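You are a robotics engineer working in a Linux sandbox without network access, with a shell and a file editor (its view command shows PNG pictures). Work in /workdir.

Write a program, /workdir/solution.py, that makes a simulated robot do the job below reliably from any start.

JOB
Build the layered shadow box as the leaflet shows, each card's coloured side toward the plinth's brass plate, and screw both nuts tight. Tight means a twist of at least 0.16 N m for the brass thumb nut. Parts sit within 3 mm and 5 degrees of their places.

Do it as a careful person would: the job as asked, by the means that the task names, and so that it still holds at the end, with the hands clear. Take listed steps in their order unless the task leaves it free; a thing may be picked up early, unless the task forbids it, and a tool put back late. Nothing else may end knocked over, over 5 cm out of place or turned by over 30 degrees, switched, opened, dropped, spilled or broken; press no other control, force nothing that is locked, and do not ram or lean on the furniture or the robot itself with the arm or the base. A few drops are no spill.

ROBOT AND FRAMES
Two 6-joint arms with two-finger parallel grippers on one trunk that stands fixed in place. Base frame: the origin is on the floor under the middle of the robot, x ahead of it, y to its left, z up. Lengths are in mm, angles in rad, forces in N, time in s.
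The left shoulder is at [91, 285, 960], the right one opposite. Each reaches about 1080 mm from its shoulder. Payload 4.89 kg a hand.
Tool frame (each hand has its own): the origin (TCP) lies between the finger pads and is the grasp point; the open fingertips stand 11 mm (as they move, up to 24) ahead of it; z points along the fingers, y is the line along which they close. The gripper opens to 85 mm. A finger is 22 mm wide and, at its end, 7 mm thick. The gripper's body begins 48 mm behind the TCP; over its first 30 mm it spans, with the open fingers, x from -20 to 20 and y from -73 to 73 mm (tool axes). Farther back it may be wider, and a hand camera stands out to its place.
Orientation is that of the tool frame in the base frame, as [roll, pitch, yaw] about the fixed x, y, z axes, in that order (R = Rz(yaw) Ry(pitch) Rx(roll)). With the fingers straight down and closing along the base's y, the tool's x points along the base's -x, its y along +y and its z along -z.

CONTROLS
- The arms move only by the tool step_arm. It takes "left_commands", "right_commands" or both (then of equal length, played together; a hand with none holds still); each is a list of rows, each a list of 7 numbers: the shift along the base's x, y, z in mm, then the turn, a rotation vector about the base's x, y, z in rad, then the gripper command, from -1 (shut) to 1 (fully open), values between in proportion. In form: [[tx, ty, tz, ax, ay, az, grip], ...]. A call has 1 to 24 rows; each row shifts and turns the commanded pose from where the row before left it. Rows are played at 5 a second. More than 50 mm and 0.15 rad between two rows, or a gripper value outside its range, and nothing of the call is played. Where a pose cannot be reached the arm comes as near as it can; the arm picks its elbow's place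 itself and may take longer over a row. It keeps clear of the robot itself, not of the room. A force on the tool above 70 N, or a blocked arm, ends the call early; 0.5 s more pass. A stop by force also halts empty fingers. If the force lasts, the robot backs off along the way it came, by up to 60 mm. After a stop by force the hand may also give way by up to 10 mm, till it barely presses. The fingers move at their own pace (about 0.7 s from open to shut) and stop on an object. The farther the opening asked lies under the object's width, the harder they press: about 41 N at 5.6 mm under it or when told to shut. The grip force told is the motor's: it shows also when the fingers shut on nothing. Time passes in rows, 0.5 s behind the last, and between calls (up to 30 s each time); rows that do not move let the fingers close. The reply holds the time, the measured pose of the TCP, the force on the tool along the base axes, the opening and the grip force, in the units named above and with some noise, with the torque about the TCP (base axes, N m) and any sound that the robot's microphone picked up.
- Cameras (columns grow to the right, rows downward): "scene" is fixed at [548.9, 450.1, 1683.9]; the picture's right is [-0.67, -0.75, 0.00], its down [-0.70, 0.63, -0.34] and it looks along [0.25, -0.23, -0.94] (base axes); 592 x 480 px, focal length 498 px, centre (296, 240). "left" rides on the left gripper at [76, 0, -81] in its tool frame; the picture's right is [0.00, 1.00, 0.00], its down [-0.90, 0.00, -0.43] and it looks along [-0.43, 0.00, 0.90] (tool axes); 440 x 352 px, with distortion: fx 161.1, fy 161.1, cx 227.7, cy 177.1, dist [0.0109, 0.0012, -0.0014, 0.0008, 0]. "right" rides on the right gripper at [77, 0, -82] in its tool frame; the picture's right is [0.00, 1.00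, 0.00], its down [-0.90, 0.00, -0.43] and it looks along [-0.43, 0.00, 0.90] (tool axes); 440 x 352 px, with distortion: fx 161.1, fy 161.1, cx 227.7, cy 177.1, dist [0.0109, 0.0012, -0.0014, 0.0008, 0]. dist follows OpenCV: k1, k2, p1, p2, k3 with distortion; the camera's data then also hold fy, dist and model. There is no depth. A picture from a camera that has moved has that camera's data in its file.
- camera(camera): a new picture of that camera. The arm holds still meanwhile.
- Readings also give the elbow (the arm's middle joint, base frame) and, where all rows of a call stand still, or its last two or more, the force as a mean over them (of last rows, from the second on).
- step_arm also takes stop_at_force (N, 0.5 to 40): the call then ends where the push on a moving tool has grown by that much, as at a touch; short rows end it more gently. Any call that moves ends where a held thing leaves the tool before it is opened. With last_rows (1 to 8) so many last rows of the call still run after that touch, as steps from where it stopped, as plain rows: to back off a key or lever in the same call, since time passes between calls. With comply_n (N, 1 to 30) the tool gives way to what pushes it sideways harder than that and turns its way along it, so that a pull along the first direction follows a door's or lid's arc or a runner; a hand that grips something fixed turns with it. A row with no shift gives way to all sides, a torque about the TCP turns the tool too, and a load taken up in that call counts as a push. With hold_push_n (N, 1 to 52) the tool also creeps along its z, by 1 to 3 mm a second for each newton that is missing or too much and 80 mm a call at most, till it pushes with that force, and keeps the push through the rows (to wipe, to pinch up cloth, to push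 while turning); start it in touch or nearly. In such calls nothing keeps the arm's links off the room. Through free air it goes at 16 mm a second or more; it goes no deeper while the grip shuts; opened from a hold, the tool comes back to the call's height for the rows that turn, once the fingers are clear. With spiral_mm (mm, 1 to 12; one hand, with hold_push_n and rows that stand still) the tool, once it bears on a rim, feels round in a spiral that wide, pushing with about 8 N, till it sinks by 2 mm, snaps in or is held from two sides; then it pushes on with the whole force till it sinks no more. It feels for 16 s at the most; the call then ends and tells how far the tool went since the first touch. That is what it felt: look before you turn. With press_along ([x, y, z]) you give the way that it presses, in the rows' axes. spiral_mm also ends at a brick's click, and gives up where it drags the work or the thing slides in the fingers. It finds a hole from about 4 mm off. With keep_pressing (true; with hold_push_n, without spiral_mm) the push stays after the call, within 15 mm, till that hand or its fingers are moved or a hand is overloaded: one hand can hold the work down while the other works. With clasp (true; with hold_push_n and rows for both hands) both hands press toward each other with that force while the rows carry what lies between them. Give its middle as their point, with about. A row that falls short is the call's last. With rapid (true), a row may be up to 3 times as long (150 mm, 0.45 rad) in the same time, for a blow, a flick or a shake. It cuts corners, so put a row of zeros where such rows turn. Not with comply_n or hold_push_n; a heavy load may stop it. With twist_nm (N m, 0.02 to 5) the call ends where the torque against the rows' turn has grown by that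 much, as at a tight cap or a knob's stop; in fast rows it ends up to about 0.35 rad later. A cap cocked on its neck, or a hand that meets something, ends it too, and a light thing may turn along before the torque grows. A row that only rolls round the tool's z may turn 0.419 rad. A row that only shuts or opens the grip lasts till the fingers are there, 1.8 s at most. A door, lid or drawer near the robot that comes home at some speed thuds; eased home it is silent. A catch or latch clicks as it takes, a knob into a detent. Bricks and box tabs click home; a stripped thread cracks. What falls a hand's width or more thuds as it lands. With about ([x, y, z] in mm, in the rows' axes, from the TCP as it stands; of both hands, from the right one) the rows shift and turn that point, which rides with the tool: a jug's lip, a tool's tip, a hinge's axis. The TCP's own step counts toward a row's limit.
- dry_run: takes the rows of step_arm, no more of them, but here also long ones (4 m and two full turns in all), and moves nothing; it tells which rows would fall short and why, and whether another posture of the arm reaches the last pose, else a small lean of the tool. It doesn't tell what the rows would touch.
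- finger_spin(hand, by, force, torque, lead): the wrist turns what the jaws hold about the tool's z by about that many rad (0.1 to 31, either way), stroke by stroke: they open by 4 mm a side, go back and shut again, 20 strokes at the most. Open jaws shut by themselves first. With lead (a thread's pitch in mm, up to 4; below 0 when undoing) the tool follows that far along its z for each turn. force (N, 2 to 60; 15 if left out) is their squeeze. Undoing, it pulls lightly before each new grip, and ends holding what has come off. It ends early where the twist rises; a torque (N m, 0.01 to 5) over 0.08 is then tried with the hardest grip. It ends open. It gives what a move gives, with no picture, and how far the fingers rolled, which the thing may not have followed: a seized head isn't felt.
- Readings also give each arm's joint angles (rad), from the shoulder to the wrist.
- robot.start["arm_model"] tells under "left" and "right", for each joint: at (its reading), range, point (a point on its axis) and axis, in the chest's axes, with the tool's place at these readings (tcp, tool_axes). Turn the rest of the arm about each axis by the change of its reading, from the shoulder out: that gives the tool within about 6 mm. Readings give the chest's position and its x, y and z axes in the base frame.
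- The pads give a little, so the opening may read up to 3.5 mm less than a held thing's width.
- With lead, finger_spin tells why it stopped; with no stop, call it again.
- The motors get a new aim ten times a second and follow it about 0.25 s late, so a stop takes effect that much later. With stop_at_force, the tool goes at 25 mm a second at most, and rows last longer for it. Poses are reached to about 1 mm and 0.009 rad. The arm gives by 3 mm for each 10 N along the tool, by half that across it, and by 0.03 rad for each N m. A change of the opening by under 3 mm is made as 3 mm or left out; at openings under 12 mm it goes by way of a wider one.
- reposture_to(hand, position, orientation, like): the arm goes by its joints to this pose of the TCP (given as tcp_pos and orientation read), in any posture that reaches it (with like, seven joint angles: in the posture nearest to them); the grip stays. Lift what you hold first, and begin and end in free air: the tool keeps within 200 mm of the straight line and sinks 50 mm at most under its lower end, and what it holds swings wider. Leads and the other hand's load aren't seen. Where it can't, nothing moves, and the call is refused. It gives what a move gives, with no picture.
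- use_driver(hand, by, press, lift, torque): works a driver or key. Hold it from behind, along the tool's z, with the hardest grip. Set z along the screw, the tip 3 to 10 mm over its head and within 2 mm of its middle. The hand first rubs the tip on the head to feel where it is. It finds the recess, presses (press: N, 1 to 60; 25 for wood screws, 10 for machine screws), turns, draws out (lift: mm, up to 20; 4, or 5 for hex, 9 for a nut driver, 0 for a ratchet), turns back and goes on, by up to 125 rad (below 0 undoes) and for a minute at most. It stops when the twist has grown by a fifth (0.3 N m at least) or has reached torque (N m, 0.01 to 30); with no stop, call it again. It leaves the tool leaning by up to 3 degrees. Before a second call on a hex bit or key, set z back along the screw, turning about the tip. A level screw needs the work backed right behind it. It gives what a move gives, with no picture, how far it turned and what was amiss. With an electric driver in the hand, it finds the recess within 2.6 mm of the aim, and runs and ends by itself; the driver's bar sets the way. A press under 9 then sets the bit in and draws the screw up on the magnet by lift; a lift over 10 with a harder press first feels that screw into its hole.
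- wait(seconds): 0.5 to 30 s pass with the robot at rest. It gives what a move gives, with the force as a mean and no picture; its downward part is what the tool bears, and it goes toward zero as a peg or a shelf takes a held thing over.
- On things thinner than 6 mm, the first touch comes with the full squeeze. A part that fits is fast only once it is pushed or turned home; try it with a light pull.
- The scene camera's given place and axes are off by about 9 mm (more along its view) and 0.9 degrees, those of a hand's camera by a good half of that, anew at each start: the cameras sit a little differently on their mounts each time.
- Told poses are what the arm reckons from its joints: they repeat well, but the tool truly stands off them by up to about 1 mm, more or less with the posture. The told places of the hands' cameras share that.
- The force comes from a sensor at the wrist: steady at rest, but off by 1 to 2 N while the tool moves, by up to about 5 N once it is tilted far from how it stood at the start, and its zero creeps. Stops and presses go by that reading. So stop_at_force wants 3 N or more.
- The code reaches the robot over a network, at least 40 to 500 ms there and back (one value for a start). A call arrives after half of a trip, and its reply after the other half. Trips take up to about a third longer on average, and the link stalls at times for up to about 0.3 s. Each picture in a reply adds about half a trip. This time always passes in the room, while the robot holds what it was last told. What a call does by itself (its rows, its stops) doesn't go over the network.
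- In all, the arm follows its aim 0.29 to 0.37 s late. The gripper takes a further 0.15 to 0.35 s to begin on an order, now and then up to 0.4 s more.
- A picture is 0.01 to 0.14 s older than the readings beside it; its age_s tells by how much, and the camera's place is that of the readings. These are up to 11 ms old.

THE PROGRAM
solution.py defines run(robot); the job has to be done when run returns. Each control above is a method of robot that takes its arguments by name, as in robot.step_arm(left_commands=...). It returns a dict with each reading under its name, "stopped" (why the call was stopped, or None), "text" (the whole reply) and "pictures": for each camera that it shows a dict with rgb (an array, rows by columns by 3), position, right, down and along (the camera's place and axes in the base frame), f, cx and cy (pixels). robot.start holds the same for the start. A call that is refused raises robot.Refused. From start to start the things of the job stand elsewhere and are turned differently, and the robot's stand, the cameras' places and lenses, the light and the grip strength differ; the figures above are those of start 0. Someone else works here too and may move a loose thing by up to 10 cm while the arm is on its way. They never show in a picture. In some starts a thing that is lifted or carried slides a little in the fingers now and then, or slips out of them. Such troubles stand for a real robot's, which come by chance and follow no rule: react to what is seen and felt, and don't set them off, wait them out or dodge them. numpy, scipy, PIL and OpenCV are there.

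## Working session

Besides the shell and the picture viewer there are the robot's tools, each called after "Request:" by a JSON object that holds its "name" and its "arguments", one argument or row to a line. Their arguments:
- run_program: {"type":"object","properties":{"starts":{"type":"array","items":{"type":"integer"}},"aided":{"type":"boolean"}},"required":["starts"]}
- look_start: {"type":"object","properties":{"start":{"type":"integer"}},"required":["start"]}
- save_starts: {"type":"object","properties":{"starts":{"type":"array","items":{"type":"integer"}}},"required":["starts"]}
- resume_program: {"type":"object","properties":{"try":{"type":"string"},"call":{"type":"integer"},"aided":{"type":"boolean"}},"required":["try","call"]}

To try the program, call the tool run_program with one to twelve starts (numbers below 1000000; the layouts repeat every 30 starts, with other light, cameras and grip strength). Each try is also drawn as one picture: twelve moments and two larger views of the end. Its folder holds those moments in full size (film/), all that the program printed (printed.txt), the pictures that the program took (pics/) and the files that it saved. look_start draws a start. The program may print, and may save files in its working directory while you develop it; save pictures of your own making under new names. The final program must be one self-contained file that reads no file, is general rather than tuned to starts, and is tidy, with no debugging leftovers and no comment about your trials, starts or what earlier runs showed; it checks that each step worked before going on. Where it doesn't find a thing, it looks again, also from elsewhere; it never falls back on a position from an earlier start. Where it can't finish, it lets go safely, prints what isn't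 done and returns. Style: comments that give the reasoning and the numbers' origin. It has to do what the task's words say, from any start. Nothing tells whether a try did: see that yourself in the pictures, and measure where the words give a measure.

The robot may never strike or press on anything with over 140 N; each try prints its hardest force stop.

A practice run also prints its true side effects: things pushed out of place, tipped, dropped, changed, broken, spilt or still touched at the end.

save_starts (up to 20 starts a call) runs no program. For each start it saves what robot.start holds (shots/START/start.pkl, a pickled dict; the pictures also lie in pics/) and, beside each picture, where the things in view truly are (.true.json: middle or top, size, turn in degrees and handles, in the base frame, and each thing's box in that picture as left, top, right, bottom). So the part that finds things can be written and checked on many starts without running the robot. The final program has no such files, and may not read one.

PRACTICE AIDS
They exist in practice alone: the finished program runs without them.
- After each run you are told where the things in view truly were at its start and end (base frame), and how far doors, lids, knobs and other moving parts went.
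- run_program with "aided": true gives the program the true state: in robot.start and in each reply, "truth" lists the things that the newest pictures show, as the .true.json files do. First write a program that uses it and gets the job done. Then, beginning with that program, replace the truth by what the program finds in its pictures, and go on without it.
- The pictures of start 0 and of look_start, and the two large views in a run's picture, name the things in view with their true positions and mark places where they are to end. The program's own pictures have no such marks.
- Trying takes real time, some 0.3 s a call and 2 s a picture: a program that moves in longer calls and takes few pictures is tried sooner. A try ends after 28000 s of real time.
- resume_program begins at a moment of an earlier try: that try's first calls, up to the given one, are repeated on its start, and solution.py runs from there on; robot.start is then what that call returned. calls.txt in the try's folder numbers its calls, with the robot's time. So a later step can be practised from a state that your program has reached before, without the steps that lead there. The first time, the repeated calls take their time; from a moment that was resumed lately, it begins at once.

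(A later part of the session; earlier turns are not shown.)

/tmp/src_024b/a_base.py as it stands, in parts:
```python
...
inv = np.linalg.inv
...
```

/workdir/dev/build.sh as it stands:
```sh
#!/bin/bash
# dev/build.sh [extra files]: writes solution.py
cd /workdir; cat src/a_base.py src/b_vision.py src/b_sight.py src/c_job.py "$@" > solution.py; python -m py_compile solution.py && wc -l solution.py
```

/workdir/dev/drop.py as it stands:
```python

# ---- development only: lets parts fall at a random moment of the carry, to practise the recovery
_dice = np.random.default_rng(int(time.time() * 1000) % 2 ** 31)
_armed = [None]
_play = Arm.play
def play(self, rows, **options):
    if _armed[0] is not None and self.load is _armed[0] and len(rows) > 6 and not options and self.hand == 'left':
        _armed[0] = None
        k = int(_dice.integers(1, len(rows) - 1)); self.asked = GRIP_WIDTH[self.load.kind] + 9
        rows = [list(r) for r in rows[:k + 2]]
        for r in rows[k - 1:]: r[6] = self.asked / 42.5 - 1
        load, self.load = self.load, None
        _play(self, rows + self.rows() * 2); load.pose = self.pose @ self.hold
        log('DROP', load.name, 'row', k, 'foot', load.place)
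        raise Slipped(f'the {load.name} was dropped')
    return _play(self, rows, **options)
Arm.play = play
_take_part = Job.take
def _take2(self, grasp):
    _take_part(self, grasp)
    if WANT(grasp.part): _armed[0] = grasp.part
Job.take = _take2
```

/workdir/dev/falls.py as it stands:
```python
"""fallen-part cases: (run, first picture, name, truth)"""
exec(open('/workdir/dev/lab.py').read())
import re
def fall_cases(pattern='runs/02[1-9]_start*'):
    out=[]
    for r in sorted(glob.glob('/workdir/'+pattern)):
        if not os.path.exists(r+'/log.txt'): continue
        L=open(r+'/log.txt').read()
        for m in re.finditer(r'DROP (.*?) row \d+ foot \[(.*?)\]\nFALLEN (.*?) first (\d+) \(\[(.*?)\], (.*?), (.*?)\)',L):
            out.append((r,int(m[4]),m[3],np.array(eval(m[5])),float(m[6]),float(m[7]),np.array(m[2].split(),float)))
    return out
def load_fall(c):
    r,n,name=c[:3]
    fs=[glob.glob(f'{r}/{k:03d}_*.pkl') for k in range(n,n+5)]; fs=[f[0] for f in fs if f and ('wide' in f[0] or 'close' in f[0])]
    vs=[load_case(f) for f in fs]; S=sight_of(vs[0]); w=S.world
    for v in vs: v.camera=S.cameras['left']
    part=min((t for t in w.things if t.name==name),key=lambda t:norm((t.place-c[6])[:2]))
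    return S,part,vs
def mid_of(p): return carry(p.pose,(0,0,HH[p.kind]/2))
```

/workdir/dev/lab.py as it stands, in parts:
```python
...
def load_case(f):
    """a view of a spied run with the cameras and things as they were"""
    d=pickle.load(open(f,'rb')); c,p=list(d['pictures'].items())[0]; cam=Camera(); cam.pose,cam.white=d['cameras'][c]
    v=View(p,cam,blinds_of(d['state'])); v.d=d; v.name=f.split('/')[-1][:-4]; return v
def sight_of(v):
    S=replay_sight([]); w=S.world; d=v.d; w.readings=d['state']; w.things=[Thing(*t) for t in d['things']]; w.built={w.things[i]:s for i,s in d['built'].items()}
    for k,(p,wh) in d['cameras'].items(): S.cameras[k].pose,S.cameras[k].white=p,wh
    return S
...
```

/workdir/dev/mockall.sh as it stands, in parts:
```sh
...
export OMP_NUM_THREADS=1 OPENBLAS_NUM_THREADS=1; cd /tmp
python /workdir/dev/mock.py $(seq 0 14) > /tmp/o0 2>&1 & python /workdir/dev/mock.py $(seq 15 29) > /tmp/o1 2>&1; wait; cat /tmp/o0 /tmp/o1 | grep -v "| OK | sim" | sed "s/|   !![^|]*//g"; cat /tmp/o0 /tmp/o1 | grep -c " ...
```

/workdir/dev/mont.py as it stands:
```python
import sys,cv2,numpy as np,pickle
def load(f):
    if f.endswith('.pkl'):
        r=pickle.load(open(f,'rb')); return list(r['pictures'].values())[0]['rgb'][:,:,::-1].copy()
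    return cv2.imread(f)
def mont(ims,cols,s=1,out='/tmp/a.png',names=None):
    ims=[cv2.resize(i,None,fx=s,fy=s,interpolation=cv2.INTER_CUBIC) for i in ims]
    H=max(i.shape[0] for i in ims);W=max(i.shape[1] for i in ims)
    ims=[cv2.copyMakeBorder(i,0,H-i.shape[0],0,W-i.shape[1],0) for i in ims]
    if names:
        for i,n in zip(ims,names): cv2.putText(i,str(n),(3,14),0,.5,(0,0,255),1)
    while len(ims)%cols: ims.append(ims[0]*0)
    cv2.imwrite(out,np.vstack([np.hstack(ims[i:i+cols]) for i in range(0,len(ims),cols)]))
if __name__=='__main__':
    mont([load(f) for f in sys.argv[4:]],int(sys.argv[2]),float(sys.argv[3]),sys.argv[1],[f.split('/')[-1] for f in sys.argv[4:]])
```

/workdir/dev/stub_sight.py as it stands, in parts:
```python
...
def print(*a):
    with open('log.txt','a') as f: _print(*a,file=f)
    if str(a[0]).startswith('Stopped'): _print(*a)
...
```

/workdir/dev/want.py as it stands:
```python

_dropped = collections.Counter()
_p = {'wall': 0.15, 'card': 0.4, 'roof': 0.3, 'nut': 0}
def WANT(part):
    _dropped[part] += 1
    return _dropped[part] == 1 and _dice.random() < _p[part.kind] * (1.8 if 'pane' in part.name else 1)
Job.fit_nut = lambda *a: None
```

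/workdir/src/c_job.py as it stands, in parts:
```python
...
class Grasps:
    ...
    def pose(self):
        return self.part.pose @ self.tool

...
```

```bash
cd /workdir; cat >> dev/stub_sight.py <<'EOF'
OUTLINES={'nut':type('O',(),{'point':np.array([(12*np.cos(a),12*np.sin(a),z) for a in np.arange(0,6.3,.5) for z in(5,15)])})}
EOF
(cd /tmp; OMP_NUM_THREADS=1 python /workdir/dev/mock.py 1 2>&1 | sed "s/|   !![^|]*//g" | cut -c1-250); dev/build.sh dev/spy.py dev/drop.py dev/want.py; rm -rf /tmp/src_025; cp -r src /tmp/src_025
```

```text
== start 1  t=34.2 nut tcp [823.6 381.3 779.9] z [  0.6  -0.1 -10. ] x [ 1.  -0.2  0.1] spare [8.1]
   at nut [650. 395. 749.] 0 0  t=60.6 wall tcp [659.  73. 845.] z [  0.   0. -10.] x [ 0. -1.  0.] spare [59.1]
  t=92.5 wall tcp [719.  73. 845.] z [  0.  -0. -10.] x [-0. -1.  0.] spare [60.6]
 
  t=157.2 pink card tcp [795.   73.  852.1] z [  0.  -0. -10.] x [0. 1. 0.] spare [65.]
  t=185.1 purple card tcp [930.  433.9 851.5] z [ 0.   3.4 -9.4] x [0.  0.9 0.3] spare [42.8]
  t=217.1 blue card tcp [923.7  76.1 851.4] z [ 0.6 -3.4 -9.4] x [-0.  -0.9  0.3] spare [27.1]
  t=249.1 green card tcp [860.  433.9 851.5] z [ 0.   3.4 -9.4] x [0.  0.9 0.3] spare [45.1]
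  t=276.6 black card tcp [720.  433.9 851.5] z [ 0.   3.4 -9.4] x [0.  0.9 0.3] spare [45.1]
  t=303.3 clear pane tcp [862.   73.  852.1] z [  0.  -0. -10.] x [0. 1. 0.] spare [38.8]
  t=335.9 roof tcp [694.  255.  788.2] z [  0.  -0. -10.] x [0. 1. 0.] spare [65.]
  t=377.8 nut tcp [825.2 520.5 772.7] z [ 1.1  5.6 -8.2] x [-0.1  0.8  0.6] spare [19.2]
   at nut [680. 255. 764.] 90 10  t=398.9 nut tcp [651.3 255.  775. ] z [ 8.6 -0.  -5. ] x [-0.5  0.  -0.9] spare [27.6]
   at nut [670. 255. 749.] 0 10  t=421.4 nut tcp [670.  255.  776.3] z [ -0.  -0. -10.] x [-1.  0.  0.] spare [65.]
  t=583.1 nut tcp [650.  395.  776.3] z [  0.  -0. -10.] x [-1.  -0.2  0. ] spare [15.8]
 | OK | sim 742.8 calls 216 cpu 60.3
2786 solution.py
```

Request:
{"name": "run_program", "arguments": {
  "starts": [300,302,305,307,310,314,316,321],
  "aided": true
}}

```text
start 300: the program ran to its end; ended at 1094 s after 301 calls; force stops 0; side effects: none; picture: runs/025_start300/film.png
truly, at the start (base frame, mm): weighted plinth middle [855.0, 255.0, 820.0], turned -90.0 degrees; grooved side wall middle [719.0, 73.0, 799.0], turned 180.0 degrees; grooved side wall middle [659.0, 73.0, 799.0], turned 0.0 degrees; yellow sky card middle [790.0, 437.0, 799.0], turned -90.0 degrees; pink mountain card middle [795.0, 73.0, 799.0], turned -90.0 degrees; purple hill card middle [930.0, 437.0, 799.0], turned -90.0 degrees; blue sail card middle [930.0, 73.0, 799.0], turned -90.0 degrees; green tree card middle [860.0, 437.0, 799.0], turned -90.0 degrees; black grass card middle [720.0, 437.0, 799.0], turned -90.0 degrees; clear pane middle [862.0, 73.0, 799.0], turned -90.0 degrees; crested roof middle [694.0, 255.0, 768.0], turned -90.0 degrees; brass thumb nut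 middle [635.0, 558.0, 747.0], turned 175.0 degrees; brass thumb nut middle [822.0, 420.0, 756.0], turned 10.0 degrees
truly, at the end (base frame, mm): weighted plinth middle [855.0, 255.0, 820.0], turned -90.0 degrees; grooved side wall middle [855.0, 188.0, 819.0], turned 90.0 degrees; grooved side wall middle [855.0, 321.0, 819.0], turned -90.0 degrees; yellow sky card middle [897.0, 255.0, 819.0], turned -90.0 degrees; pink mountain card middle [883.0, 255.0, 819.0], turned -90.0 degrees; purple hill card middle [869.0, 255.0, 819.0], turned -90.0 degrees; blue sail card middle [951.0, 81.0, 765.0], turned -88.0 degrees; green tree card middle [860.0, 437.0, 799.0], turned -90.0 degrees; black grass card middle [720.0, 437.0, 799.0], turned -90.0 degrees; clear pane middle [862.0, 73.0, 799.0], turned -90.0 degrees; crested roof middle [694.0, 255.0, 768.0], turned -90.0 degrees; brass thumb nut middle [635.0, 558.0, 747.0], turned 175.0 degrees; brass thumb nut middle [822.0, 420.0, 756.0], turned 10.0 degrees
Looking for it, because the wall was dropped.
Looking for it, because the pink card was dropped.
Looking for it, because the blue card was dropped.
Trying again, because the fingers closed to 0.0 mm on the blue card.
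Trying again, because the fingers closed to 0.0 mm on the blue card.
Stopped, because the blue card is nowhere to be seen. Not fitted: blue card, green card, black card, clear pane, roof, nut, nut.

start 302: the program ran to its end; ended at 1875 s after 451 calls; force stops 0; side effects: scene hill on the floor; picture: runs/025_start302/film.png
truly, at the start (base frame, mm): weighted plinth middle [855.0, 255.0, 820.0], turned -90.0 degrees; grooved side wall middle [719.0, 73.0, 799.0], turned 180.0 degrees; grooved side wall middle [659.0, 73.0, 799.0], turned 0.0 degrees; yellow sky card middle [790.0, 437.0, 799.0], turned -90.0 degrees; pink mountain card middle [795.0, 73.0, 799.0], turned -90.0 degrees; purple hill card middle [930.0, 437.0, 799.0], turned -90.0 degrees; blue sail card middle [930.0, 73.0, 799.0], turned -90.0 degrees; green tree card middle [860.0, 437.0, 799.0], turned -90.0 degrees; black grass card middle [720.0, 437.0, 799.0], turned -90.0 degrees; clear pane middle [862.0, 73.0, 799.0], turned -90.0 degrees; crested roof middle [694.0, 255.0, 768.0], turned -90.0 degrees; brass thumb nut middle [960.0, 498.0, 756.0], turned -178.0 degrees; brass thumb nut middle [643.0, 509.0, 756.0], turned 99.0 degrees
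truly, at the end (base frame, mm): weighted plinth middle [855.0, 255.0, 820.0], turned -90.0 degrees; grooved side wall middle [855.0, 188.0, 819.0], turned 90.0 degrees; grooved side wall middle [855.0, 322.0, 819.0], turned -90.0 degrees; yellow sky card middle [897.0, 255.0, 819.0], turned -90.0 degrees; pink mountain card middle [882.0, 255.0, 819.0], turned -90.0 degrees; purple hill card middle [671.0, -206.0, 1.0], turned -156.0 degrees; blue sail card middle [930.0, 73.0, 799.0], turned -90.0 degrees; green tree card middle [765.0, 30.0, 762.0], turned 116.0 degrees; black grass card middle [720.0, 437.0, 799.0], turned -90.0 degrees; clear pane middle [862.0, 73.0, 799.0], turned -90.0 degrees; crested roof middle [694.0, 255.0, 768.0], turned -90.0 degrees; brass thumb nut middle [960.0, 498.0, 756.0], turned -178.0 degrees; brass thumb nut middle [643.0, 509.0, 756.0], turned 99.0 degrees
Looking for it, because the pink card was dropped.
Looking for it, because the purple card was dropped.
Trying again, because the fingers closed to 0.0 mm on the purple card.
Trying again, because the fingers closed to 0.0 mm on the purple card.
Trying again, because the fingers closed to 13.3 mm on the purple card.
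Trying again, because the fingers closed to 13.3 mm on the purple card.
Trying again, because the fingers closed to 6.8 mm on the purple card.
Trying again, because the fingers closed to 6.8 mm on the purple card.
Trying again, because the fingers closed to 6.8 mm on the purple card.
Trying again, because the fingers closed to 6.8 mm on the purple card.
Trying again, because the fingers closed to 6.8 mm on the purple card.
Stopped, because ten attempts with the purple card have failed. Not fitted: purple card, blue card, green card, black card, clear pane, roof, nut, nut.

start 305: the program ran to its end; ended at 1503 s after 368 calls; force stops 0; side effects: none; picture: runs/025_start305/film.png
truly, at the start (base frame, mm): weighted plinth middle [855.0, 255.0, 820.0], turned -90.0 degrees; grooved side wall middle [719.0, 73.0, 799.0], turned 180.0 degrees; grooved side wall middle [659.0, 73.0, 799.0], turned 0.0 degrees; yellow sky card middle [790.0, 437.0, 799.0], turned -90.0 degrees; pink mountain card middle [795.0, 73.0, 799.0], turned -90.0 degrees; purple hill card middle [930.0, 437.0, 799.0], turned -90.0 degrees; blue sail card middle [930.0, 73.0, 799.0], turned -90.0 degrees; green tree card middle [860.0, 437.0, 799.0], turned -90.0 degrees; black grass card middle [720.0, 437.0, 799.0], turned -90.0 degrees; clear pane middle [862.0, 73.0, 799.0], turned -90.0 degrees; crested roof middle [694.0, 255.0, 768.0], turned -90.0 degrees; brass thumb nut middle [747.0, 552.0, 747.0], turned -16.0 degrees; brass thumb nut middle [615.0, 138.0, 756.0], turned -53.0 degrees; cream project board middle [790.0, 255.0, 754.0], turned -90.0 degrees
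truly, at the end (base frame, mm): weighted plinth middle [855.0, 255.0, 820.0], turned -90.0 degrees; grooved side wall middle [855.0, 188.0, 819.0], turned 90.0 degrees; grooved side wall middle [855.0, 322.0, 819.0], turned -90.0 degrees; yellow sky card middle [897.0, 255.0, 819.0], turned -90.0 degrees; pink mountain card middle [883.0, 255.0, 819.0], turned -90.0 degrees; purple hill card middle [937.0, 440.0, 766.0], turned -93.0 degrees; blue sail card middle [930.0, 73.0, 799.0], turned -90.0 degrees; green tree card middle [860.0, 437.0, 799.0], turned -90.0 degrees; black grass card middle [720.0, 437.0, 799.0], turned -90.0 degrees; clear pane middle [862.0, 73.0, 799.0], turned -90.0 degrees; crested roof middle [694.0, 255.0, 768.0], turned -90.0 degrees; brass thumb nut middle [747.0, 552.0, 747.0], turned -16.0 degrees; brass thumb nut middle [615.0, 138.0, 756.0], turned -53.0 degrees
Looking for it, because the purple card was dropped.
Trying again, because the fingers cannot get at the purple card.
Trying again, because the fingers cannot get at the purple card.
Trying again, because the fingers cannot get at the purple card.
Trying again, because the fingers cannot get at the purple card.
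Trying again, because the fingers cannot get at the purple card.
Trying again, because the fingers cannot get at the purple card.
Trying again, because the fingers cannot get at the purple card.
Trying again, because the fingers cannot get at the purple card.
Trying again, because the fingers cannot get at the purple card.
Stopped, because ten attempts with the purple card have failed. Not fitted: purple card, blue card, green card, black card, clear pane, roof, nut, nut.

start 307: the program ran to its end; ended at 2112 s after 690 calls; force stops 0; side effects: none; picture: runs/025_start307/film.png
truly, at the start (base frame, mm): weighted plinth middle [855.0, 255.0, 820.0], turned -90.0 degrees; grooved side wall middle [719.0, 73.0, 799.0], turned 180.0 degrees; grooved side wall middle [659.0, 73.0, 799.0], turned 0.0 degrees; yellow sky card middle [790.0, 437.0, 799.0], turned -90.0 degrees; pink mountain card middle [795.0, 73.0, 799.0], turned -90.0 degrees; purple hill card middle [930.0, 437.0, 799.0], turned -90.0 degrees; blue sail card middle [930.0, 73.0, 799.0], turned -90.0 degrees; green tree card middle [860.0, 437.0, 799.0], turned -90.0 degrees; black grass card middle [720.0, 437.0, 799.0], turned -90.0 degrees; clear pane middle [862.0, 73.0, 799.0], turned -90.0 degrees; crested roof middle [694.0, 255.0, 768.0], turned -90.0 degrees; brass thumb nut middle [647.0, 523.0, 747.0], turned 152.0 degrees; brass thumb nut middle [894.0, 442.0, 756.0], turned 12.0 degrees; cream project board middle [790.0, 255.0, 754.0], turned -90.0 degrees
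truly, at the end (base frame, mm): weighted plinth middle [855.0, 255.0, 820.0], turned -90.0 degrees; grooved side wall middle [855.0, 188.0, 819.0], turned 90.0 degrees; grooved side wall middle [855.0, 322.0, 819.0], turned -90.0 degrees; yellow sky card middle [897.0, 255.0, 819.0], turned -90.0 degrees; pink mountain card middle [883.0, 254.0, 819.0], turned -90.0 degrees; purple hill card middle [870.0, 255.0, 819.0], turned -90.0 degrees; blue sail card middle [855.0, 255.0, 819.0], turned -90.0 degrees; green tree card middle [841.0, 255.0, 819.0], turned -90.0 degrees; black grass card middle [827.0, 255.0, 819.0], turned -90.0 degrees; clear pane middle [813.0, 255.0, 819.0], turned 90.0 degrees; crested roof middle [855.0, 256.0, 889.0], turned 90.0 degrees; brass thumb nut middle [647.0, 523.0, 747.0], turned 152.0 degrees; brass thumb nut middle [894.0, 375.0, 756.0], turned 11.0 degrees
Looking for it, because the yellow card was dropped.
Trying again, because the fingers closed to 0.0 mm on the yellow card.
Trying again, because the fingers closed to 0.0 mm on the yellow card.
Looking for it, because the blue card was dropped.
Trying again, because the green card is not where it was.
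Looking for it, because the green card was dropped.
Looking for it, because the black card was dropped.
Trying again, because the fingers closed to 0.0 mm on the black card.
Looking for it, because the clear pane was dropped.
The shadow box is built and both nuts are tight.

start 310: the program ran to its end; ended at 1345 s after 298 calls; force stops 0; side effects: none; picture: runs/025_start310/film.png
truly, at the start (base frame, mm): weighted plinth middle [855.0, 255.0, 820.0], turned -90.0 degrees; grooved side wall middle [719.0, 73.0, 799.0], turned 180.0 degrees; grooved side wall middle [659.0, 73.0, 799.0], turned 0.0 degrees; yellow sky card middle [790.0, 437.0, 799.0], turned -90.0 degrees; pink mountain card middle [795.0, 73.0, 799.0], turned -90.0 degrees; purple hill card middle [930.0, 437.0, 799.0], turned -90.0 degrees; blue sail card middle [930.0, 73.0, 799.0], turned -90.0 degrees; green tree card middle [860.0, 437.0, 799.0], turned -90.0 degrees; black grass card middle [720.0, 437.0, 799.0], turned -90.0 degrees; clear pane middle [862.0, 73.0, 799.0], turned -90.0 degrees; crested roof middle [694.0, 255.0, 768.0], turned -90.0 degrees; brass thumb nut middle [749.0, 448.0, 756.0], turned -17.0 degrees; brass thumb nut middle [618.0, 381.0, 756.0], turned -78.0 degrees; cream project board middle [790.0, 255.0, 754.0], turned -90.0 degrees
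truly, at the end (base frame, mm): weighted plinth middle [855.0, 255.0, 820.0], turned -90.0 degrees; grooved side wall middle [855.0, 188.0, 819.0], turned 90.0 degrees; grooved side wall middle [855.0, 322.0, 819.0], turned -90.0 degrees; yellow sky card middle [897.0, 254.0, 819.0], turned -90.0 degrees; pink mountain card middle [883.0, 255.0, 819.0], turned -90.0 degrees; purple hill card middle [878.0, 401.0, 805.0], turned -89.0 degrees; blue sail card middle [930.0, 73.0, 799.0], turned -90.0 degrees; green tree card middle [856.0, 437.0, 799.0], turned -90.0 degrees; black grass card middle [720.0, 437.0, 799.0], turned -90.0 degrees; clear pane middle [862.0, 73.0, 799.0], turned -90.0 degrees; crested roof middle [673.0, 167.0, 768.0], turned -90.0 degrees; brass thumb nut middle [749.0, 448.0, 756.0], turned -17.0 degrees; brass thumb nut middle [618.0, 381.0, 756.0], turned -78.0 degrees
Looking for it, because the purple card was dropped.
Trying again, because the fingers closed to 0.0 mm on the purple card.
Trying again, because the fingers closed to 0.0 mm on the purple card.
Stopped, because the purple card is nowhere to be seen. Not fitted: purple card, blue card, green card, black card, clear pane, roof, nut, nut.

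start 314: the program ran to its end; ended at 663 s after 344 calls; force stops 0; side effects: none; picture: runs/025_start314/film.png
truly, at the start (base frame, mm): weighted plinth middle [855.0, 255.0, 820.0], turned -90.0 degrees; grooved side wall middle [719.0, 73.0, 799.0], turned 180.0 degrees; grooved side wall middle [659.0, 73.0, 799.0], turned 0.0 degrees; yellow sky card middle [790.0, 437.0, 799.0], turned -90.0 degrees; pink mountain card middle [795.0, 73.0, 799.0], turned -90.0 degrees; purple hill card middle [930.0, 437.0, 799.0], turned -90.0 degrees; blue sail card middle [930.0, 73.0, 799.0], turned -90.0 degrees; green tree card middle [860.0, 437.0, 799.0], turned -90.0 degrees; black grass card middle [720.0, 437.0, 799.0], turned -90.0 degrees; clear pane middle [862.0, 73.0, 799.0], turned -90.0 degrees; crested roof middle [694.0, 255.0, 768.0], turned -90.0 degrees; brass thumb nut middle [616.0, 455.0, 756.0], turned 150.0 degrees; brass thumb nut middle [755.0, 433.0, 756.0], turned -176.0 degrees
truly, at the end (base frame, mm): weighted plinth middle [855.0, 255.0, 820.0], turned -90.0 degrees; grooved side wall middle [855.0, 188.0, 819.0], turned 90.0 degrees; grooved side wall middle [855.0, 321.0, 819.0], turned -90.0 degrees; yellow sky card middle [897.0, 255.0, 819.0], turned -90.0 degrees; pink mountain card middle [883.0, 255.0, 819.0], turned -90.0 degrees; purple hill card middle [869.0, 255.0, 819.0], turned -90.0 degrees; blue sail card middle [855.0, 254.0, 819.0], turned -90.0 degrees; green tree card middle [648.0, 178.0, 756.0], turned -4.0 degrees; black grass card middle [650.0, 166.0, 759.0], turned -5.0 degrees; clear pane middle [862.0, 73.0, 799.0], turned -90.0 degrees; crested roof middle [694.0, 255.0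, 768.0], turned -90.0 degrees; brass thumb nut middle [616.0, 455.0, 756.0], turned 150.0 degrees; brass thumb nut middle [742.0, 434.0, 756.0], turned -165.0 degrees
Looking for it, because the green card was dropped.
Trying again, because the fingers closed to 11.2 mm on the green card.
Trying again, because the green card does not go into its grooves.
Trying again, because the green card does not go into its grooves.
Trying again, because the green card does not go into its grooves.
Trying again, because the green card does not go into its grooves.
Trying again, because the green card does not go into its grooves.
Trying again, because the green card does not go into its grooves.
Trying again, because the green card does not go into its grooves.
Trying again, because the green card does not go into its grooves.
Stopped, because ten attempts with the green card have failed. Not fitted: green card, black card, clear pane, roof, nut, nut.

start 316: the program ran to its end; ended at 1117 s after 393 calls; force stops 0; side effects: none; picture: runs/025_start316/film.png
truly, at the start (base frame, mm): weighted plinth middle [855.0, 305.0, 820.0], turned -90.0 degrees; grooved side wall middle [719.0, 123.0, 799.0], turned 180.0 degrees; grooved side wall middle [659.0, 123.0, 799.0], turned 0.0 degrees; yellow sky card middle [790.0, 487.0, 799.0], turned -90.0 degrees; pink mountain card middle [795.0, 123.0, 799.0], turned -90.0 degrees; purple hill card middle [930.0, 487.0, 799.0], turned -90.0 degrees; blue sail card middle [930.0, 123.0, 799.0], turned -90.0 degrees; green tree card middle [860.0, 487.0, 799.0], turned -90.0 degrees; black grass card middle [720.0, 487.0, 799.0], turned -90.0 degrees; clear pane middle [862.0, 123.0, 799.0], turned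 -90.0 degrees; crested roof middle [694.0, 305.0, 768.0], turned -90.0 degrees; brass thumb nut middle [751.0, 485.0, 756.0], turned -160.0 degrees; brass thumb nut middle [623.0, 458.0, 756.0], turned -177.0 degrees
truly, at the end (base frame, mm): weighted plinth middle [855.0, 305.0, 820.0], turned -90.0 degrees; grooved side wall middle [855.0, 238.0, 819.0], turned 90.0 degrees; grooved side wall middle [855.0, 372.0, 819.0], turned -90.0 degrees; yellow sky card middle [897.0, 305.0, 819.0], turned -90.0 degrees; pink mountain card middle [883.0, 304.0, 819.0], turned -90.0 degrees; purple hill card middle [869.0, 305.0, 819.0], turned -90.0 degrees; blue sail card middle [855.0, 304.0, 819.0], turned -90.0 degrees; green tree card middle [841.0, 304.0, 819.0], turned -90.0 degrees; black grass card middle [827.0, 305.0, 819.0], turned -90.0 degrees; clear pane middle [813.0, 305.0, 819.0], turned -90.0 degrees; crested roof middle [856.0, 306.0, 889.0], turned -90.0 degrees; brass thumb nut middle [751.0, 485.0, 756.0], turned -160.0 degrees; brass thumb nut middle [623.0, 458.0, 756.0], turned -177.0 degrees; cream project board middle [790.0, 305.0, 754.0], turned -90.0 degrees
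Looking for it, because the purple card was dropped.
Looking for it, because the blue card was dropped.
Trying again, because no free way for the left arm.
Trying again, because no free way for the left arm.
Trying again, because no free way for the left arm.
Trying again, because no free way for the left arm.
Trying again, because no free way for the left arm.
Trying again, because the roof is not where it was.
The shadow box is built and both nuts are tight.

start 321: the program ran to its end; ended at 1221 s after 435 calls; force stops 0; side effects: none; picture: runs/025_start321/film.png
truly, at the start (base frame, mm): weighted plinth middle [855.0, 255.0, 820.0], turned -90.0 degrees; grooved side wall middle [719.0, 73.0, 799.0], turned 180.0 degrees; grooved side wall middle [659.0, 73.0, 799.0], turned 0.0 degrees; yellow sky card middle [790.0, 437.0, 799.0], turned -90.0 degrees; pink mountain card middle [795.0, 73.0, 799.0], turned -90.0 degrees; purple hill card middle [930.0, 437.0, 799.0], turned -90.0 degrees; blue sail card middle [930.0, 73.0, 799.0], turned -90.0 degrees; green tree card middle [860.0, 437.0, 799.0], turned -90.0 degrees; black grass card middle [720.0, 437.0, 799.0], turned -90.0 degrees; clear pane middle [862.0, 73.0, 799.0], turned -90.0 degrees; crested roof middle [694.0, 255.0, 768.0], turned -90.0 degrees; brass thumb nut middle [957.0, 411.0, 756.0], turned 178.0 degrees; brass thumb nut middle [690.0, 378.0, 756.0], turned -4.0 degrees; cream project board middle [790.0, 255.0, 754.0], turned -90.0 degrees
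truly, at the end (base frame, mm): weighted plinth middle [855.0, 255.0, 820.0], turned -90.0 degrees; grooved side wall middle [855.0, 188.0, 819.0], turned 90.0 degrees; grooved side wall middle [855.0, 322.0, 819.0], turned -90.0 degrees; yellow sky card middle [897.0, 254.0, 819.0], turned -91.0 degrees; pink mountain card middle [883.0, 254.0, 819.0], turned -90.0 degrees; purple hill card middle [868.0, 255.0, 819.0], turned -90.0 degrees; blue sail card middle [855.0, 254.0, 819.0], turned -90.0 degrees; green tree card middle [841.0, 255.0, 819.0], turned -90.0 degrees; black grass card middle [827.0, 255.0, 819.0], turned -90.0 degrees; clear pane middle [813.0, 254.0, 819.0], turned 90.0 degrees; crested roof middle [855.0, 254.0, 889.0], turned 90.0 degrees; brass thumb nut middle [957.0, 411.0, 756.0], turned 178.0 degrees; brass thumb nut middle [690.0, 378.0, 756.0], turned -4.0 degrees
Looking for it, because the wall was dropped.
Looking for it, because the purple card was dropped.
Looking for it, because the black card was dropped.
Looking for it, because the clear pane was dropped.
Looking for it, because the roof was dropped.
The shadow box is built and both nuts are tight.
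```

```bash
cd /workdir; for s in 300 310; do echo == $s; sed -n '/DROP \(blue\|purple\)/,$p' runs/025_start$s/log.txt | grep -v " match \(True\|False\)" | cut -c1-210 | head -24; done
```

```text
== 300
DROP blue card row 1 foot [924.4 133.8 842.5]
PRINT Looking for it, because the blue card was dropped.
t=587 #49 match_closely 0.7 blue card [972.9  80.8 787. ] yaw -89.8 tilt 63.6 | err [-0.1 -0.2 -0. ] yaw -90.0 tilt 64 sup 0.69  (49s)
t=587 #49 hunt_fallen True blue card [972.9  80.8 787. ] yaw -89.8 tilt 63.6 | err [-0.1 -0.2 -0. ] yaw -90.0 tilt 64 sup 0.69  (148s)
t=587 #49 find_again  blue card [972.9  80.8 787. ] yaw -89.8 tilt 63.6 | err [-0.1 -0.2 -0. ] yaw -90.0 tilt 64 sup 0.69  (148s)
   t=623.9 stopped: stopped in row 1 (left hand): the held thing left the tool; the commanded pose is now the  tcp [978.3 149.2 809.7]
t=624 GRIP left blue card top=False w=3 tip 54 at [-56.5  -0.   59.2] z [ 1.6 -5.4 -8.3] left [-0.5 -0.9 -1.6] opening 0.0 F [-0.6  1.   1.7]
PRINT Trying again, because the fingers closed to 0.0 mm on the blue card.
t=634 #51 match_closely 0.6 blue card [972.9  69.3 785.9] yaw -89.8 tilt 64.7 | err [-1.1  0.3  0.9] yaw -90.0 tilt 66 sup 0.61  (60s)
t=634 #51 find_again  blue card [972.9  69.3 785.9] yaw -89.8 tilt 64.7 | err [-1.1  0.3  0.9] yaw -90.0 tilt 66 sup 0.61  (66s)
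   t=671.7 stopped: stopped in row 1 (left hand): the held thing left the tool; the commanded pose is now the  tcp [936.8  -0.5 783.7]
t=672 GRIP left blue card top=False w=3 tip 51 at [57.3 -0.  25. ] z [ 6.7  5.1 -5.4] left [-0.5  0.4  0.3] opening 0.0 F [-0.4  0.9  1.4]
PRINT Trying again, because the fingers closed to 0.0 mm on the blue card.
t=682 #53 match_closely 0.0 blue card [952.5  81.3 765.3] yaw -87.5 tilt 95.6 | err [1.5 0.3 0.3] yaw -88.0 tilt 96 sup 0.57  (61s)
t=746 #58 match_closely 0.0 blue card [951.   81.3 767.9] yaw -88.0 tilt 97.2 | err [0.  0.3 2.9] yaw -88.0 tilt 96 sup 0.60  (52s)
t=827 #62 match_closely 0.0 blue card [951.8  81.  765.7] yaw -87.8 tilt 95.6 | err [ 0.8 -0.   0.7] yaw -88.0 tilt 96 sup 0.57  (58s)
t=890 #66 match_closely 0.0 blue card [951.4  81.5 767.4] yaw -87.8 tilt 97.8 | err [0.4 0.5 2.4] yaw -88.0 tilt 96 sup 0.64  (25s)
t=958 #70 match_closely 0.0 blue card [951.4  81.4 766.3] yaw -87.9 tilt 96.0 | err [0.4 0.4 1.3] yaw -88.0 tilt 96 sup 0.59  (39s)
t=1015 #74 match_closely 0.0 blue card [1004.2  299.   933.7] yaw -88.4 tilt 142.5 | err [ 53.2 218.  168.7] yaw -88.0 tilt 96 sup 0.32  (38s)
t=1071 #78 match_closely 0.0 blue card [996.3 270.7 860.9] yaw -88.7 tilt 150.7 | err [ 45.3 189.7  95.9] yaw -88.0 tilt 96 sup 0.40  (33s)
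t=1071 #78 hunt_fallen False blue card [922.6 133.8 799. ] yaw -90.0 tilt 2.1 | err [-28.4  52.8  34. ] yaw -88.0 tilt 96 sup 0.40  (931s)
t=1071 #78 find_again raised blue card [922.6 133.8 799. ] yaw -90.0 tilt 2.1 | err [-28.4  52.8  34. ] yaw -88.0 tilt 96 sup 0.40  (998s)
PRINT Stopped, because the blue card is nowhere to be seen. Not fitted: blue card, green card, black card, clear pane, roof, nut, nut.
== 310
DROP purple card row 6 foot [889.4 316.4 911.1]
PRINT Looking for it, because the purple card was dropped.
t=293 #32 match_closely 0.4 purple card [959.1 314.9 923.8] yaw 1.2 tilt 88.4 | err [ 81.1 -86.1 118.8] yaw -89.0 tilt 27 sup 0.36  (31s)
t=343 #36 match_closely 0.0 purple card [1005.7  302.   903. ] yaw 102.0 tilt 73.4 | err [127.7 -99.   98. ] yaw -89.0 tilt 27 sup 0.37  (39s)
t=389 #40 match_closely 0.0 purple card [965.6 300.8 821.9] yaw 86.9 tilt 147.4 | err [  87.6 -100.2   16.9] yaw -89.0 tilt 27 sup 0.29  (36s)
t=428 #43 match_closely 0.0 purple card [952.7 274.4 855.7] yaw 92.7 tilt 93.1 | err [  74.7 -126.6   50.7] yaw -89.0 tilt 27 sup 0.32  (33s)
t=485 #47 match_closely 0.4 purple card [952.5 274.9 842.6] yaw 94.4 tilt 58.6 | err [  74.5 -126.1   37.6] yaw -89.0 tilt 27 sup 0.36  (39s)
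t=558 #50 match_closely 0.0 purple card [1010.4  269.3  901. ] yaw 176.2 tilt 86.8 | err [ 132.4 -131.7   96. ] yaw -89.0 tilt 27 sup 0.40  (42s)
t=558 #50 hunt_fallen True purple card [959.1 314.9 923.8] yaw 1.2 tilt 88.4 | err [ 81.1 -86.1 118.8] yaw -89.0 tilt 27 sup 0.15  (781s)
t=558 #50 find_again  purple card [959.1 314.9 923.8] yaw 1.2 tilt 88.4 | err [ 81.1 -86.1 118.8] yaw -89.0 tilt 27 sup 0.15  (781s)
t=602 GRIP left purple card top=False w=3 tip 36 at [-53.    0.   88.1] z [ 2.3  6.9 -6.9] left [-0.6 -0.  -0.5] opening 0.0 F [ 0.8 -0.5  2.2]
PRINT Trying again, because the fingers closed to 0.0 mm on the purple card.
t=612 #52 match_closely 0.0 purple card [1006.6  302.7  903.6] yaw -78.1 tilt 106.4 | err [128.6 -98.3  98.6] yaw -89.0 tilt 27 sup 0.35  (44s)
t=665 #57 match_closely 0.0 purple card [972.9 273.8 852.1] yaw -2.4 tilt 98.4 | err [  94.9 -127.2   47.1] yaw -89.0 tilt 27 sup 0.29  (40s)
t=720 #61 match_closely 0.0 purple card [974.1 318.1 865.8] yaw -90.4 tilt 134.3 | err [ 96.1 -82.9  60.8] yaw -89.0 tilt 27 sup 0.33  (48s)
t=770 #64 match_closely 0.0 purple card [946.4 296.3 903.8] yaw 75.0 tilt 34.8 | err [  68.4 -104.7   98.8] yaw -89.0 tilt 27 sup 0.28  (45s)
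t=819 #68 match_closely 0.0 purple card [1023.5  318.4  886.4] yaw -96.4 tilt 123.6 | err [145.5 -82.6  81.4] yaw -89.0 tilt 27 sup 0.33  (26s)
t=867 #72 match_closely 0.3 purple card [976.9 402.3 811.9] yaw 63.7 tilt 38.9 | err [98.9  1.3  6.9] yaw -89.0 tilt 27 sup 0.31  (29s)
t=917 #76 match_closely 0.3 purple card [962.5 384.4 854.1] yaw 96.4 tilt 95.4 | err [ 84.5 -16.6  49.1] yaw -89.0 tilt 27 sup 0.33  (37s)
t=917 #76 hunt_fallen True purple card [976.9 402.3 811.9] yaw 63.7 tilt 38.9 | err [98.9  1.3  6.9] yaw -89.0 tilt 27 sup 0.14  (780s)
t=917 #76 find_again  purple card [976.9 402.3 811.9] yaw 63.7 tilt 38.9 | err [98.9  1.3  6.9] yaw -89.0 tilt 27 sup 0.14  (829s)
t=945 GRIP left purple card top=False w=3 tip 9 at [-47.6   0.   56.6] z [ 2.2  6.2 -7.5] left [-0.1 -0.5  0.4] opening 0.0 F [ 0.9 -0.4  1.5]
PRINT Trying again, because the fingers closed to 0.0 mm on the purple card.
t=955 #78 match_closely 0.3 purple card [953.6 382.6 837.1] yaw 99.6 tilt 73.3 | err [ 75.6 -18.4  32.1] yaw -89.0 tilt 27 sup 0.35  (31s)
```

```bash
cd /workdir; cat /tmp/v.py; cat /tmp/m.py; cat dev/bench.py
```

```text
exec(open('/workdir/dev/lab.py').read())
ims=[]; sc=float(sys.argv[1])
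for a in sys.argv[2:]:
  run,ns=a.split(':')
  for n in ns.split(','):
    f=glob.glob(f'/workdir/runs/{run}/{int(n):03d}_*.pkl')[0]; v=load_case(f); S=sight_of(v); w=S.world
    show=[w.things[v.d['load']]] if v.d['load'] is not None else [t for t in w.things if t.kind in('plinth','wall','roof','card')]
    ims.append(draw(v,show,sc,[t for t in w.things if t not in show]))
while len(ims)%2: ims.append(0*ims[0])
cv2.imwrite('/tmp/v.png',np.vstack([np.hstack(ims[i:i+2]) for i in range(0,len(ims),2)]))
import sys,glob,pickle,cv2,numpy as np
ims=[]
for a in sys.argv[2:]:
    run,n=a.split(':')
    for k in n.split(','):
        f=glob.glob(f'/workdir/runs/{run}/{int(k):03d}_*.pkl')[0]; d=pickle.load(open(f,'rb')); im=list(d['pictures'].values())[0]['rgb'][...,::-1].copy()
        cv2.putText(im,f'{run[-3:]}:{k}',(4,14),0,.5,(0,255,255),1); ims.append(im)
c=int(sys.argv[1])
while len(ims)%c: ims.append(0*ims[0])
cv2.imwrite('/tmp/v.png',np.vstack([np.hstack(ims[i:i+c]) for i in range(0,len(ims),c)]))
"""all fallen-part pictures with truth: CASES = [(label, S, part, views, truth)]"""
exec(open('/workdir/dev/falls.py').read())
MORE=[('022_start210',(23,24),'pink card'),('022_start219',(44,45),'green card'),('022_start223',(11,12),'wall'),('022_start223',(30,31),'yellow card'),('022_start223',(53,54),'blue card'),('022_start223',(76,77),'clear pane'),('022_start232',(18,19),'yellow card'),('023_start246',(28,29),'purple card'),('023_start249',(37,38),'blue card'),('023_start249',(41,42),'blue card'),('023_start249',(46,47),'blue card'),('023_start257',(59,60),'roof'),('024_start283',(28,29),'purple card'),('024_start286',(38,39),'green card'),('024_start279',(22,23),'yellow card'),('024_start283',(28,29,30,31),'purple card'),('022_start210',(23,24,25,26),'pink card'),('022_start223',(76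,77,78,79),'clear pane')]
def cases(which=None):
    items=list(fall_cases('runs/021*'))+MORE
    for k,c in enumerate(items):
        if which and k not in which: continue
        if len(c)>3:
            S,p,vs=load_fall(c); p.dropped=p.pose; yield f'{k} {c[0][-3:]} {c[2][:6]}',S,p,vs[:2],vs[2:],dict(centre=c[3],yaw=c[4],tilt=c[5])
        else:
            run,ns,name=c; V=[load_case(glob.glob(f'/workdir/runs/{run}/{n:03d}_*.pkl')[0]) for n in ns]; S=sight_of(V[0])
            for v in V: v.camera=S.cameras['left']
            S.world.built={t:s for t,s in S.world.built.items() if t.name!=name}
            p=[t for t in S.world.things if t.name==name][0]
            p.dropped=p.pose
            T=[t for v in V[::-1] for t in v.d['truth'] if t_kind(t)[1]==name]
            yield f'{k} {run[-3:]} {name[:6]}',S,p,V,[],min(T,key=lambda t:norm(t['centre']-p.place))
def desc(p,th): return f"{carry(p,(0,0,HH[th.kind]/2)).round(0)} y{yaw_of(p):.0f} t{tilt_of(p):.0f}"
def true_pose(S,p,V,T):
    m=np.array((0,0,HH[p.kind]/2)); P=[]
    for az in range(0,360,15):
        R=turn(np.array([np.cos(np.radians(az)),np.sin(np.radians(az)),0]),T['tilt'])
        for s in np.arange(0,360,3.):
            q=R@turn(Z,s)
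            if abs((yaw_of(q)-T['yaw']+180)%360-180)<2 or (abs(q[2,0])>.9 and s%9==0): P.append(shift(T['centre'])@q@shift(-m))
    P=np.array(P); rate=S.rater(p,V); P=P[np.argsort(-rate(P,3.))[:3]]
    return climb(rate,P,1.5*LOOSE,m,S.dice)[0]
```

```bash
cd /workdir; python /tmp/m.py 3 025_start310:28,29,30,33,34,37; cp /tmp/v.png /tmp/v1.png; python /tmp/m.py 3 025_start300:50,52,53 025_start305:29,30,31; for s in 305 302 314; do echo == $s; sed -n '/DROP \(green\|purple\)/,$p' runs/025_start$s/log.txt | grep -v " match \(True\|False\)\|find_again\|PRINT" | cut -c1-190 | head -$([ $s = 305 ] && echo 4 || echo 17); done
```

```text
== 305
DROP purple card row 4 foot [900.8 378.  893. ]
t=360 #35 match_closely 0.0 purple card [993.9 374.8 912.1] yaw 104.2 tilt 70.7 | err [ 56.9 -65.2 146.1] yaw -93.0 tilt 90 sup 0.36  (47s)
t=424 #39 match_closely 0.6 purple card [937.6 439.8 768. ] yaw -92.8 tilt 89.6 | err [ 0.6 -0.2  2. ] yaw -93.0 tilt 90 sup 0.57  (38s)
t=424 #39 hunt_fallen True purple card [937.6 439.8 768. ] yaw -92.8 tilt 89.6 | err [ 0.6 -0.2  2. ] yaw -93.0 tilt 90 sup 0.57  (288s)
== 302
DROP purple card row 2 foot [909.6 435.6 874.8]
t=444 #41 match_closely 0.0 purple card [880.4 435.6 800.4] yaw -87.4 tilt 28.8 | err [-4.6 -1.4  9.4] yaw -90.0 tilt 35 sup 0.39  (39s)
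t=491 #44 match_closely 0.0 purple card [1021.3  415.6  903.8] yaw 179.9 tilt 109.8 | err [136.3 -21.4 112.8] yaw -90.0 tilt 35 sup 0.49  (53s)
t=531 #46 match_closely 0.3 purple card [955.7 342.3 792.5] yaw -90.9 tilt 36.0 | err [ 70.7 -94.7   1.5] yaw -90.0 tilt 35 sup 0.34  (48s)
t=588 #49 match_closely 0.4 purple card [966.1 408.3 827. ] yaw 139.9 tilt 41.2 | err [ 81.1 -28.7  36. ] yaw -90.0 tilt 35 sup 0.40  (56s)
t=648 #52 match_closely 0.4 purple card [960.5 349.3 792.3] yaw -90.2 tilt 29.7 | err [ 75.5 -87.7   1.3] yaw -90.0 tilt 35 sup 0.36  (55s)
t=743 #56 match_closely 0.0 purple card [1029.   416.4  901.2] yaw -179.6 tilt 110.3 | err [144.  -20.6 110.2] yaw -90.0 tilt 35 sup 0.47  (44s)
t=743 #56 hunt_fallen True purple card [955.7 342.3 792.5] yaw -90.9 tilt 36.0 | err [ 70.7 -94.7   1.5] yaw -90.0 tilt 35 sup 0.19  (1008s)
t=780 GRIP left purple card top=False w=3 tip 20 at [-15.5  -0.   84.2] z [ 2.7 -0.5 -9.6] left [-0.5 -0.5  0.1] opening 0.0 F [-0.4  0.6  0.7]
t=801 #58 match_closely 0.0 purple card [1014.1  333.6  896. ] yaw 5.6 tilt 87.0 | err [ 129.1 -103.4  105. ] yaw -90.0 tilt 35 sup 0.41  (48s)
t=862 #63 match_closely 0.0 purple card [987.4 373.  862.8] yaw -84.8 tilt 55.9 | err [102.4 -64.   71.8] yaw -90.0 tilt 35 sup 0.31  (41s)
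t=899 #65 match_closely 0.3 purple card [957.8 358.9 868.5] yaw -123.9 tilt 161.9 | err [ 72.8 -78.1  77.5] yaw -90.0 tilt 35 sup 0.34  (39s)
t=956 #69 match_closely 0.0 purple card [995.4 359.7 847.8] yaw -90.8 tilt 159.6 | err [110.4 -77.3  56.8] yaw -90.0 tilt 35 sup 0.37  (32s)
t=990 #71 match_closely 0.0 purple card [1006.7  330.3  943.2] yaw 89.9 tilt 115.1 | err [ 121.7 -106.7  152.2] yaw -90.0 tilt 35 sup 0.43  (24s)
t=1050 #75 match_closely 0.0 purple card [977.  282.6 914.2] yaw -90.3 tilt 148.7 | err [  92.  -154.4  123.2] yaw -90.0 tilt 35 sup 0.38  (33s)
t=1113 #78 match_closely 0.0 purple card [961.1 374.9 828. ] yaw 68.9 tilt 29.3 | err [ 76.1 -62.1  37. ] yaw -90.0 tilt 35 sup 0.30  (33s)
t=1113 #78 hunt_fallen True purple card [957.8 358.9 868.5] yaw -123.9 tilt 161.9 | err [ 72.8 -78.1  77.5] yaw -90.0 tilt 35 sup 0.17  (715s)
== 314
DROP green card row 3 foot [739.8 433.9 799.7]
t=416 #42 match_closely 0.5 green card [749.8 434.7 795.8] yaw -90.0 tilt 27.1 | err [-0.2 -1.3  4.8] yaw -90.0 tilt 36 sup 0.46  (41s)
t=416 #42 hunt_fallen True green card [749.8 434.7 795.8] yaw -90.0 tilt 27.1 | err [-0.2 -1.3  4.8] yaw -90.0 tilt 36 sup 0.46  (125s)
t=448 GRIP left green card top=False w=3 tip 3 at [53.9 -0.  85.6] z [ 4.1  0.1 -9.1] left [ 3.7  0.9 -0.1] opening 11.2 F [-10.5   0.9   3. ]
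t=468 #44 match_closely 0.7 green card [749.  435.  789.9] yaw -89.7 tilt 37.1 | err [ 1.  -0.   0.9] yaw -90.0 tilt 38 sup 0.65  (36s)
t=496 GRIP left green card top=False w=3 tip 20 at [24.7  0.  84.8] z [ 2.9  1.1 -9.5] left [-1.9  0.1 -1.5] opening 6.7 F [6.  0.7 0.3]
t=511 #46 calibrate_right  green card [675.2 226.5 977.4] yaw -40.1 tilt 7.4 | err [ 2.2  0.5 -0.6] yaw -40.0 tilt 7 sup 0.59  (20s)
t=511 #46 measure_hold  green card [673.5 226.3 979.2] yaw -40.3 tilt 7.2 | err [0.5 0.3 1.2] yaw -40.0 tilt 7 sup 0.38  (36s)
t=530 #48 check_load True green card [840.8 254.6 935.1] yaw -89.6 tilt 0.1 | err [1.8 0.6 1.1] yaw -90.0 tilt 3 sup 0.30  (13s)
   t=540.6 stopped: stopped in row 3 (left hand): the force on the tool changed by as much as was asked; the c tcp [842.4 227.1 978.1]
t=544 #50 check_load True green card [841.4 254.4 934.9] yaw -90.1 tilt 0.2 | err [ 1.4  0.4 -0.1] yaw -90.0 tilt 3 sup 0.32  (5s)
   t=555.9 stopped: stopped in row 3 (left hand): the force on the tool changed by as much as was asked; the c tcp [841.9 227.4 978. ]
t=560 #52 check_load True green card [841.3 255.  936.4] yaw -90.1 tilt 0.1 | err [ 1.3  0.  -0.6] yaw -90.0 tilt 3 sup 0.33  (5s)
   t=571.2 stopped: stopped in row 3 (left hand): the force on the tool changed by as much as was asked; the c tcp [842.4 226.3 978.1]
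t=575 #54 check_load True green card [841.5 255.1 935.7] yaw -90.1 tilt 0.1 | err [ 1.5  0.1 -0.3] yaw -90.0 tilt 3 sup 0.32  (4s)
   t=586.5 stopped: stopped in row 3 (left hand): the force on the tool changed by as much as was asked; the c tcp [841.5 226.7 978. ]
t=590 #56 check_load True green card [840.8 255.4 935.9] yaw -90.0 tilt 0.2 | err [ 0.8  0.4 -0.1] yaw -91.0 tilt 3 sup 0.32  (4s)
```

View /tmp/v1.png

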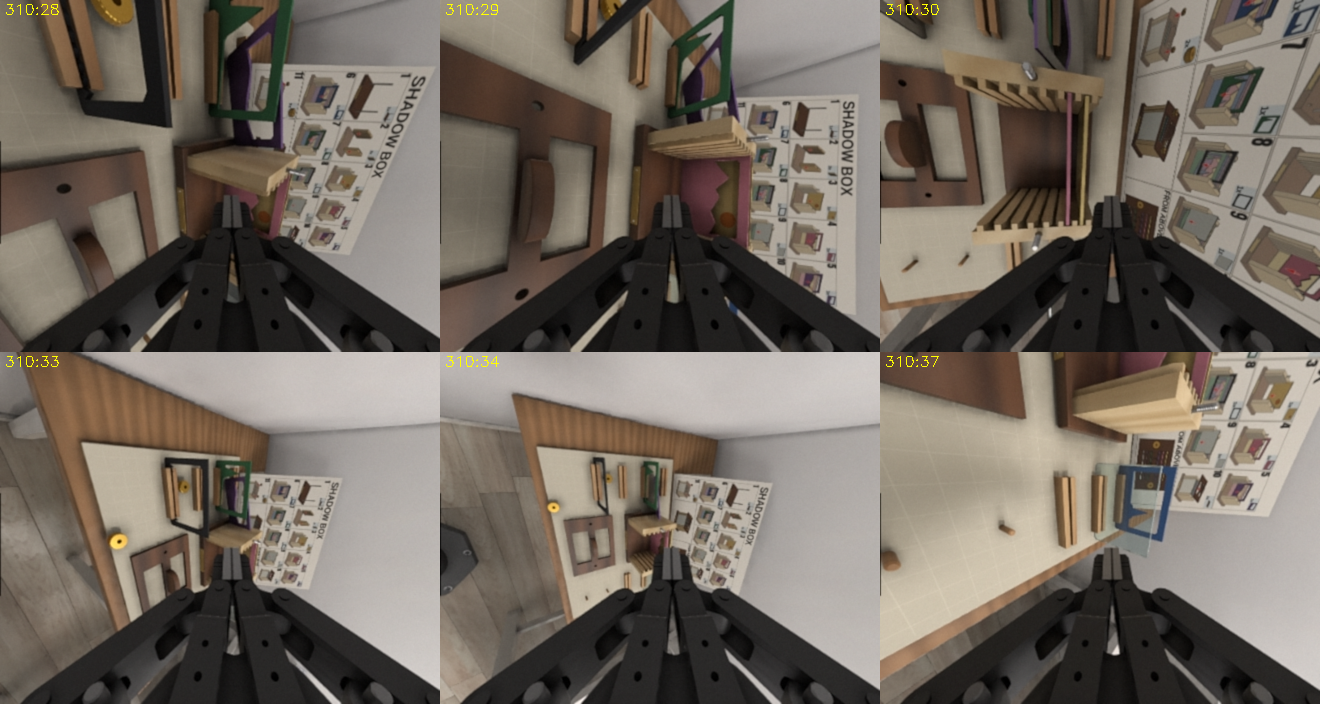

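```bash
cd /workdir; ls runs/025_start314 | sed -n 44,51p | tr '\n' ' '; python /tmp/m.py 3 025_start314:45,47,48 025_start300:50 025_start305:38,39; cat > /tmp/t.py <<'EOF'
exec(open('/workdir/dev/lab.py').read())
for n in (45,46,47,48):
    v=load_case(glob.glob(f'/workdir/runs/025_start314/{n:03d}_*.pkl')[0]); S=sight_of(v); w=S.world; p=w.things[v.d['load']]
    T=[t for t in v.d['truth'] if 'green' in t['name']][0]; print(n,T['centre'],T['yaw'],T['tilt'],'tool z',w.left.pose[:3,2].round(2),w.left.pose[:3,3].round(1),'open',w.left.opening,'hold',inv(v.d['hold'])[:3].round(2).tolist())
EOF
python /tmp/t.py
```

```text
043_look_closely_left.pkl 044_look_closely_left.pkl 045_measure_hold_right.pkl 046_measure_hold_right.pkl 047_watch_right.pkl 048_views_of_left.pkl 049_watch_right.pkl 050_views_of_left.pkl 45 [674.0, 226.0, 978.0] -40.0 7 tool z [ 0. -0. -1.] [ 690.6  214.  1039.1] open 3.8 hold [[-0.99, -0.0, -0.12, 27.72], [0.0, 1.0, 0.0, 0.0], [0.12, -0.0, -0.99, 108.64]]
46 [673.0, 226.0, 978.0] -40.0 7 tool z [ 0. -0. -1.] [ 690.4  213.8 1039.1] open 3.8 hold [[-0.99, -0.0, -0.12, 27.72], [0.0, 1.0, 0.0, 0.0], [0.12, -0.0, -0.99, 108.64]]
47 [839.0, 255.0, 934.0] -90.0 3 tool z [ 0.    0.11 -0.99] [841.  227.1 992.5] open 3.8 hold [[-0.99, -0.0, -0.11, 27.53], [0.0, 1.0, 0.0, 0.0], [0.11, -0.0, -0.99, 107.13]]
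48 [839.0, 254.0, 934.0] -90.0 3 tool z [ 0.    0.11 -0.99] [841.  227.1 992.5] open 3.8 hold [[-0.99, -0.0, -0.11, 27.53], [0.0, 1.0, 0.0, 0.0], [0.11, -0.0, -0.99, 107.13]]
```

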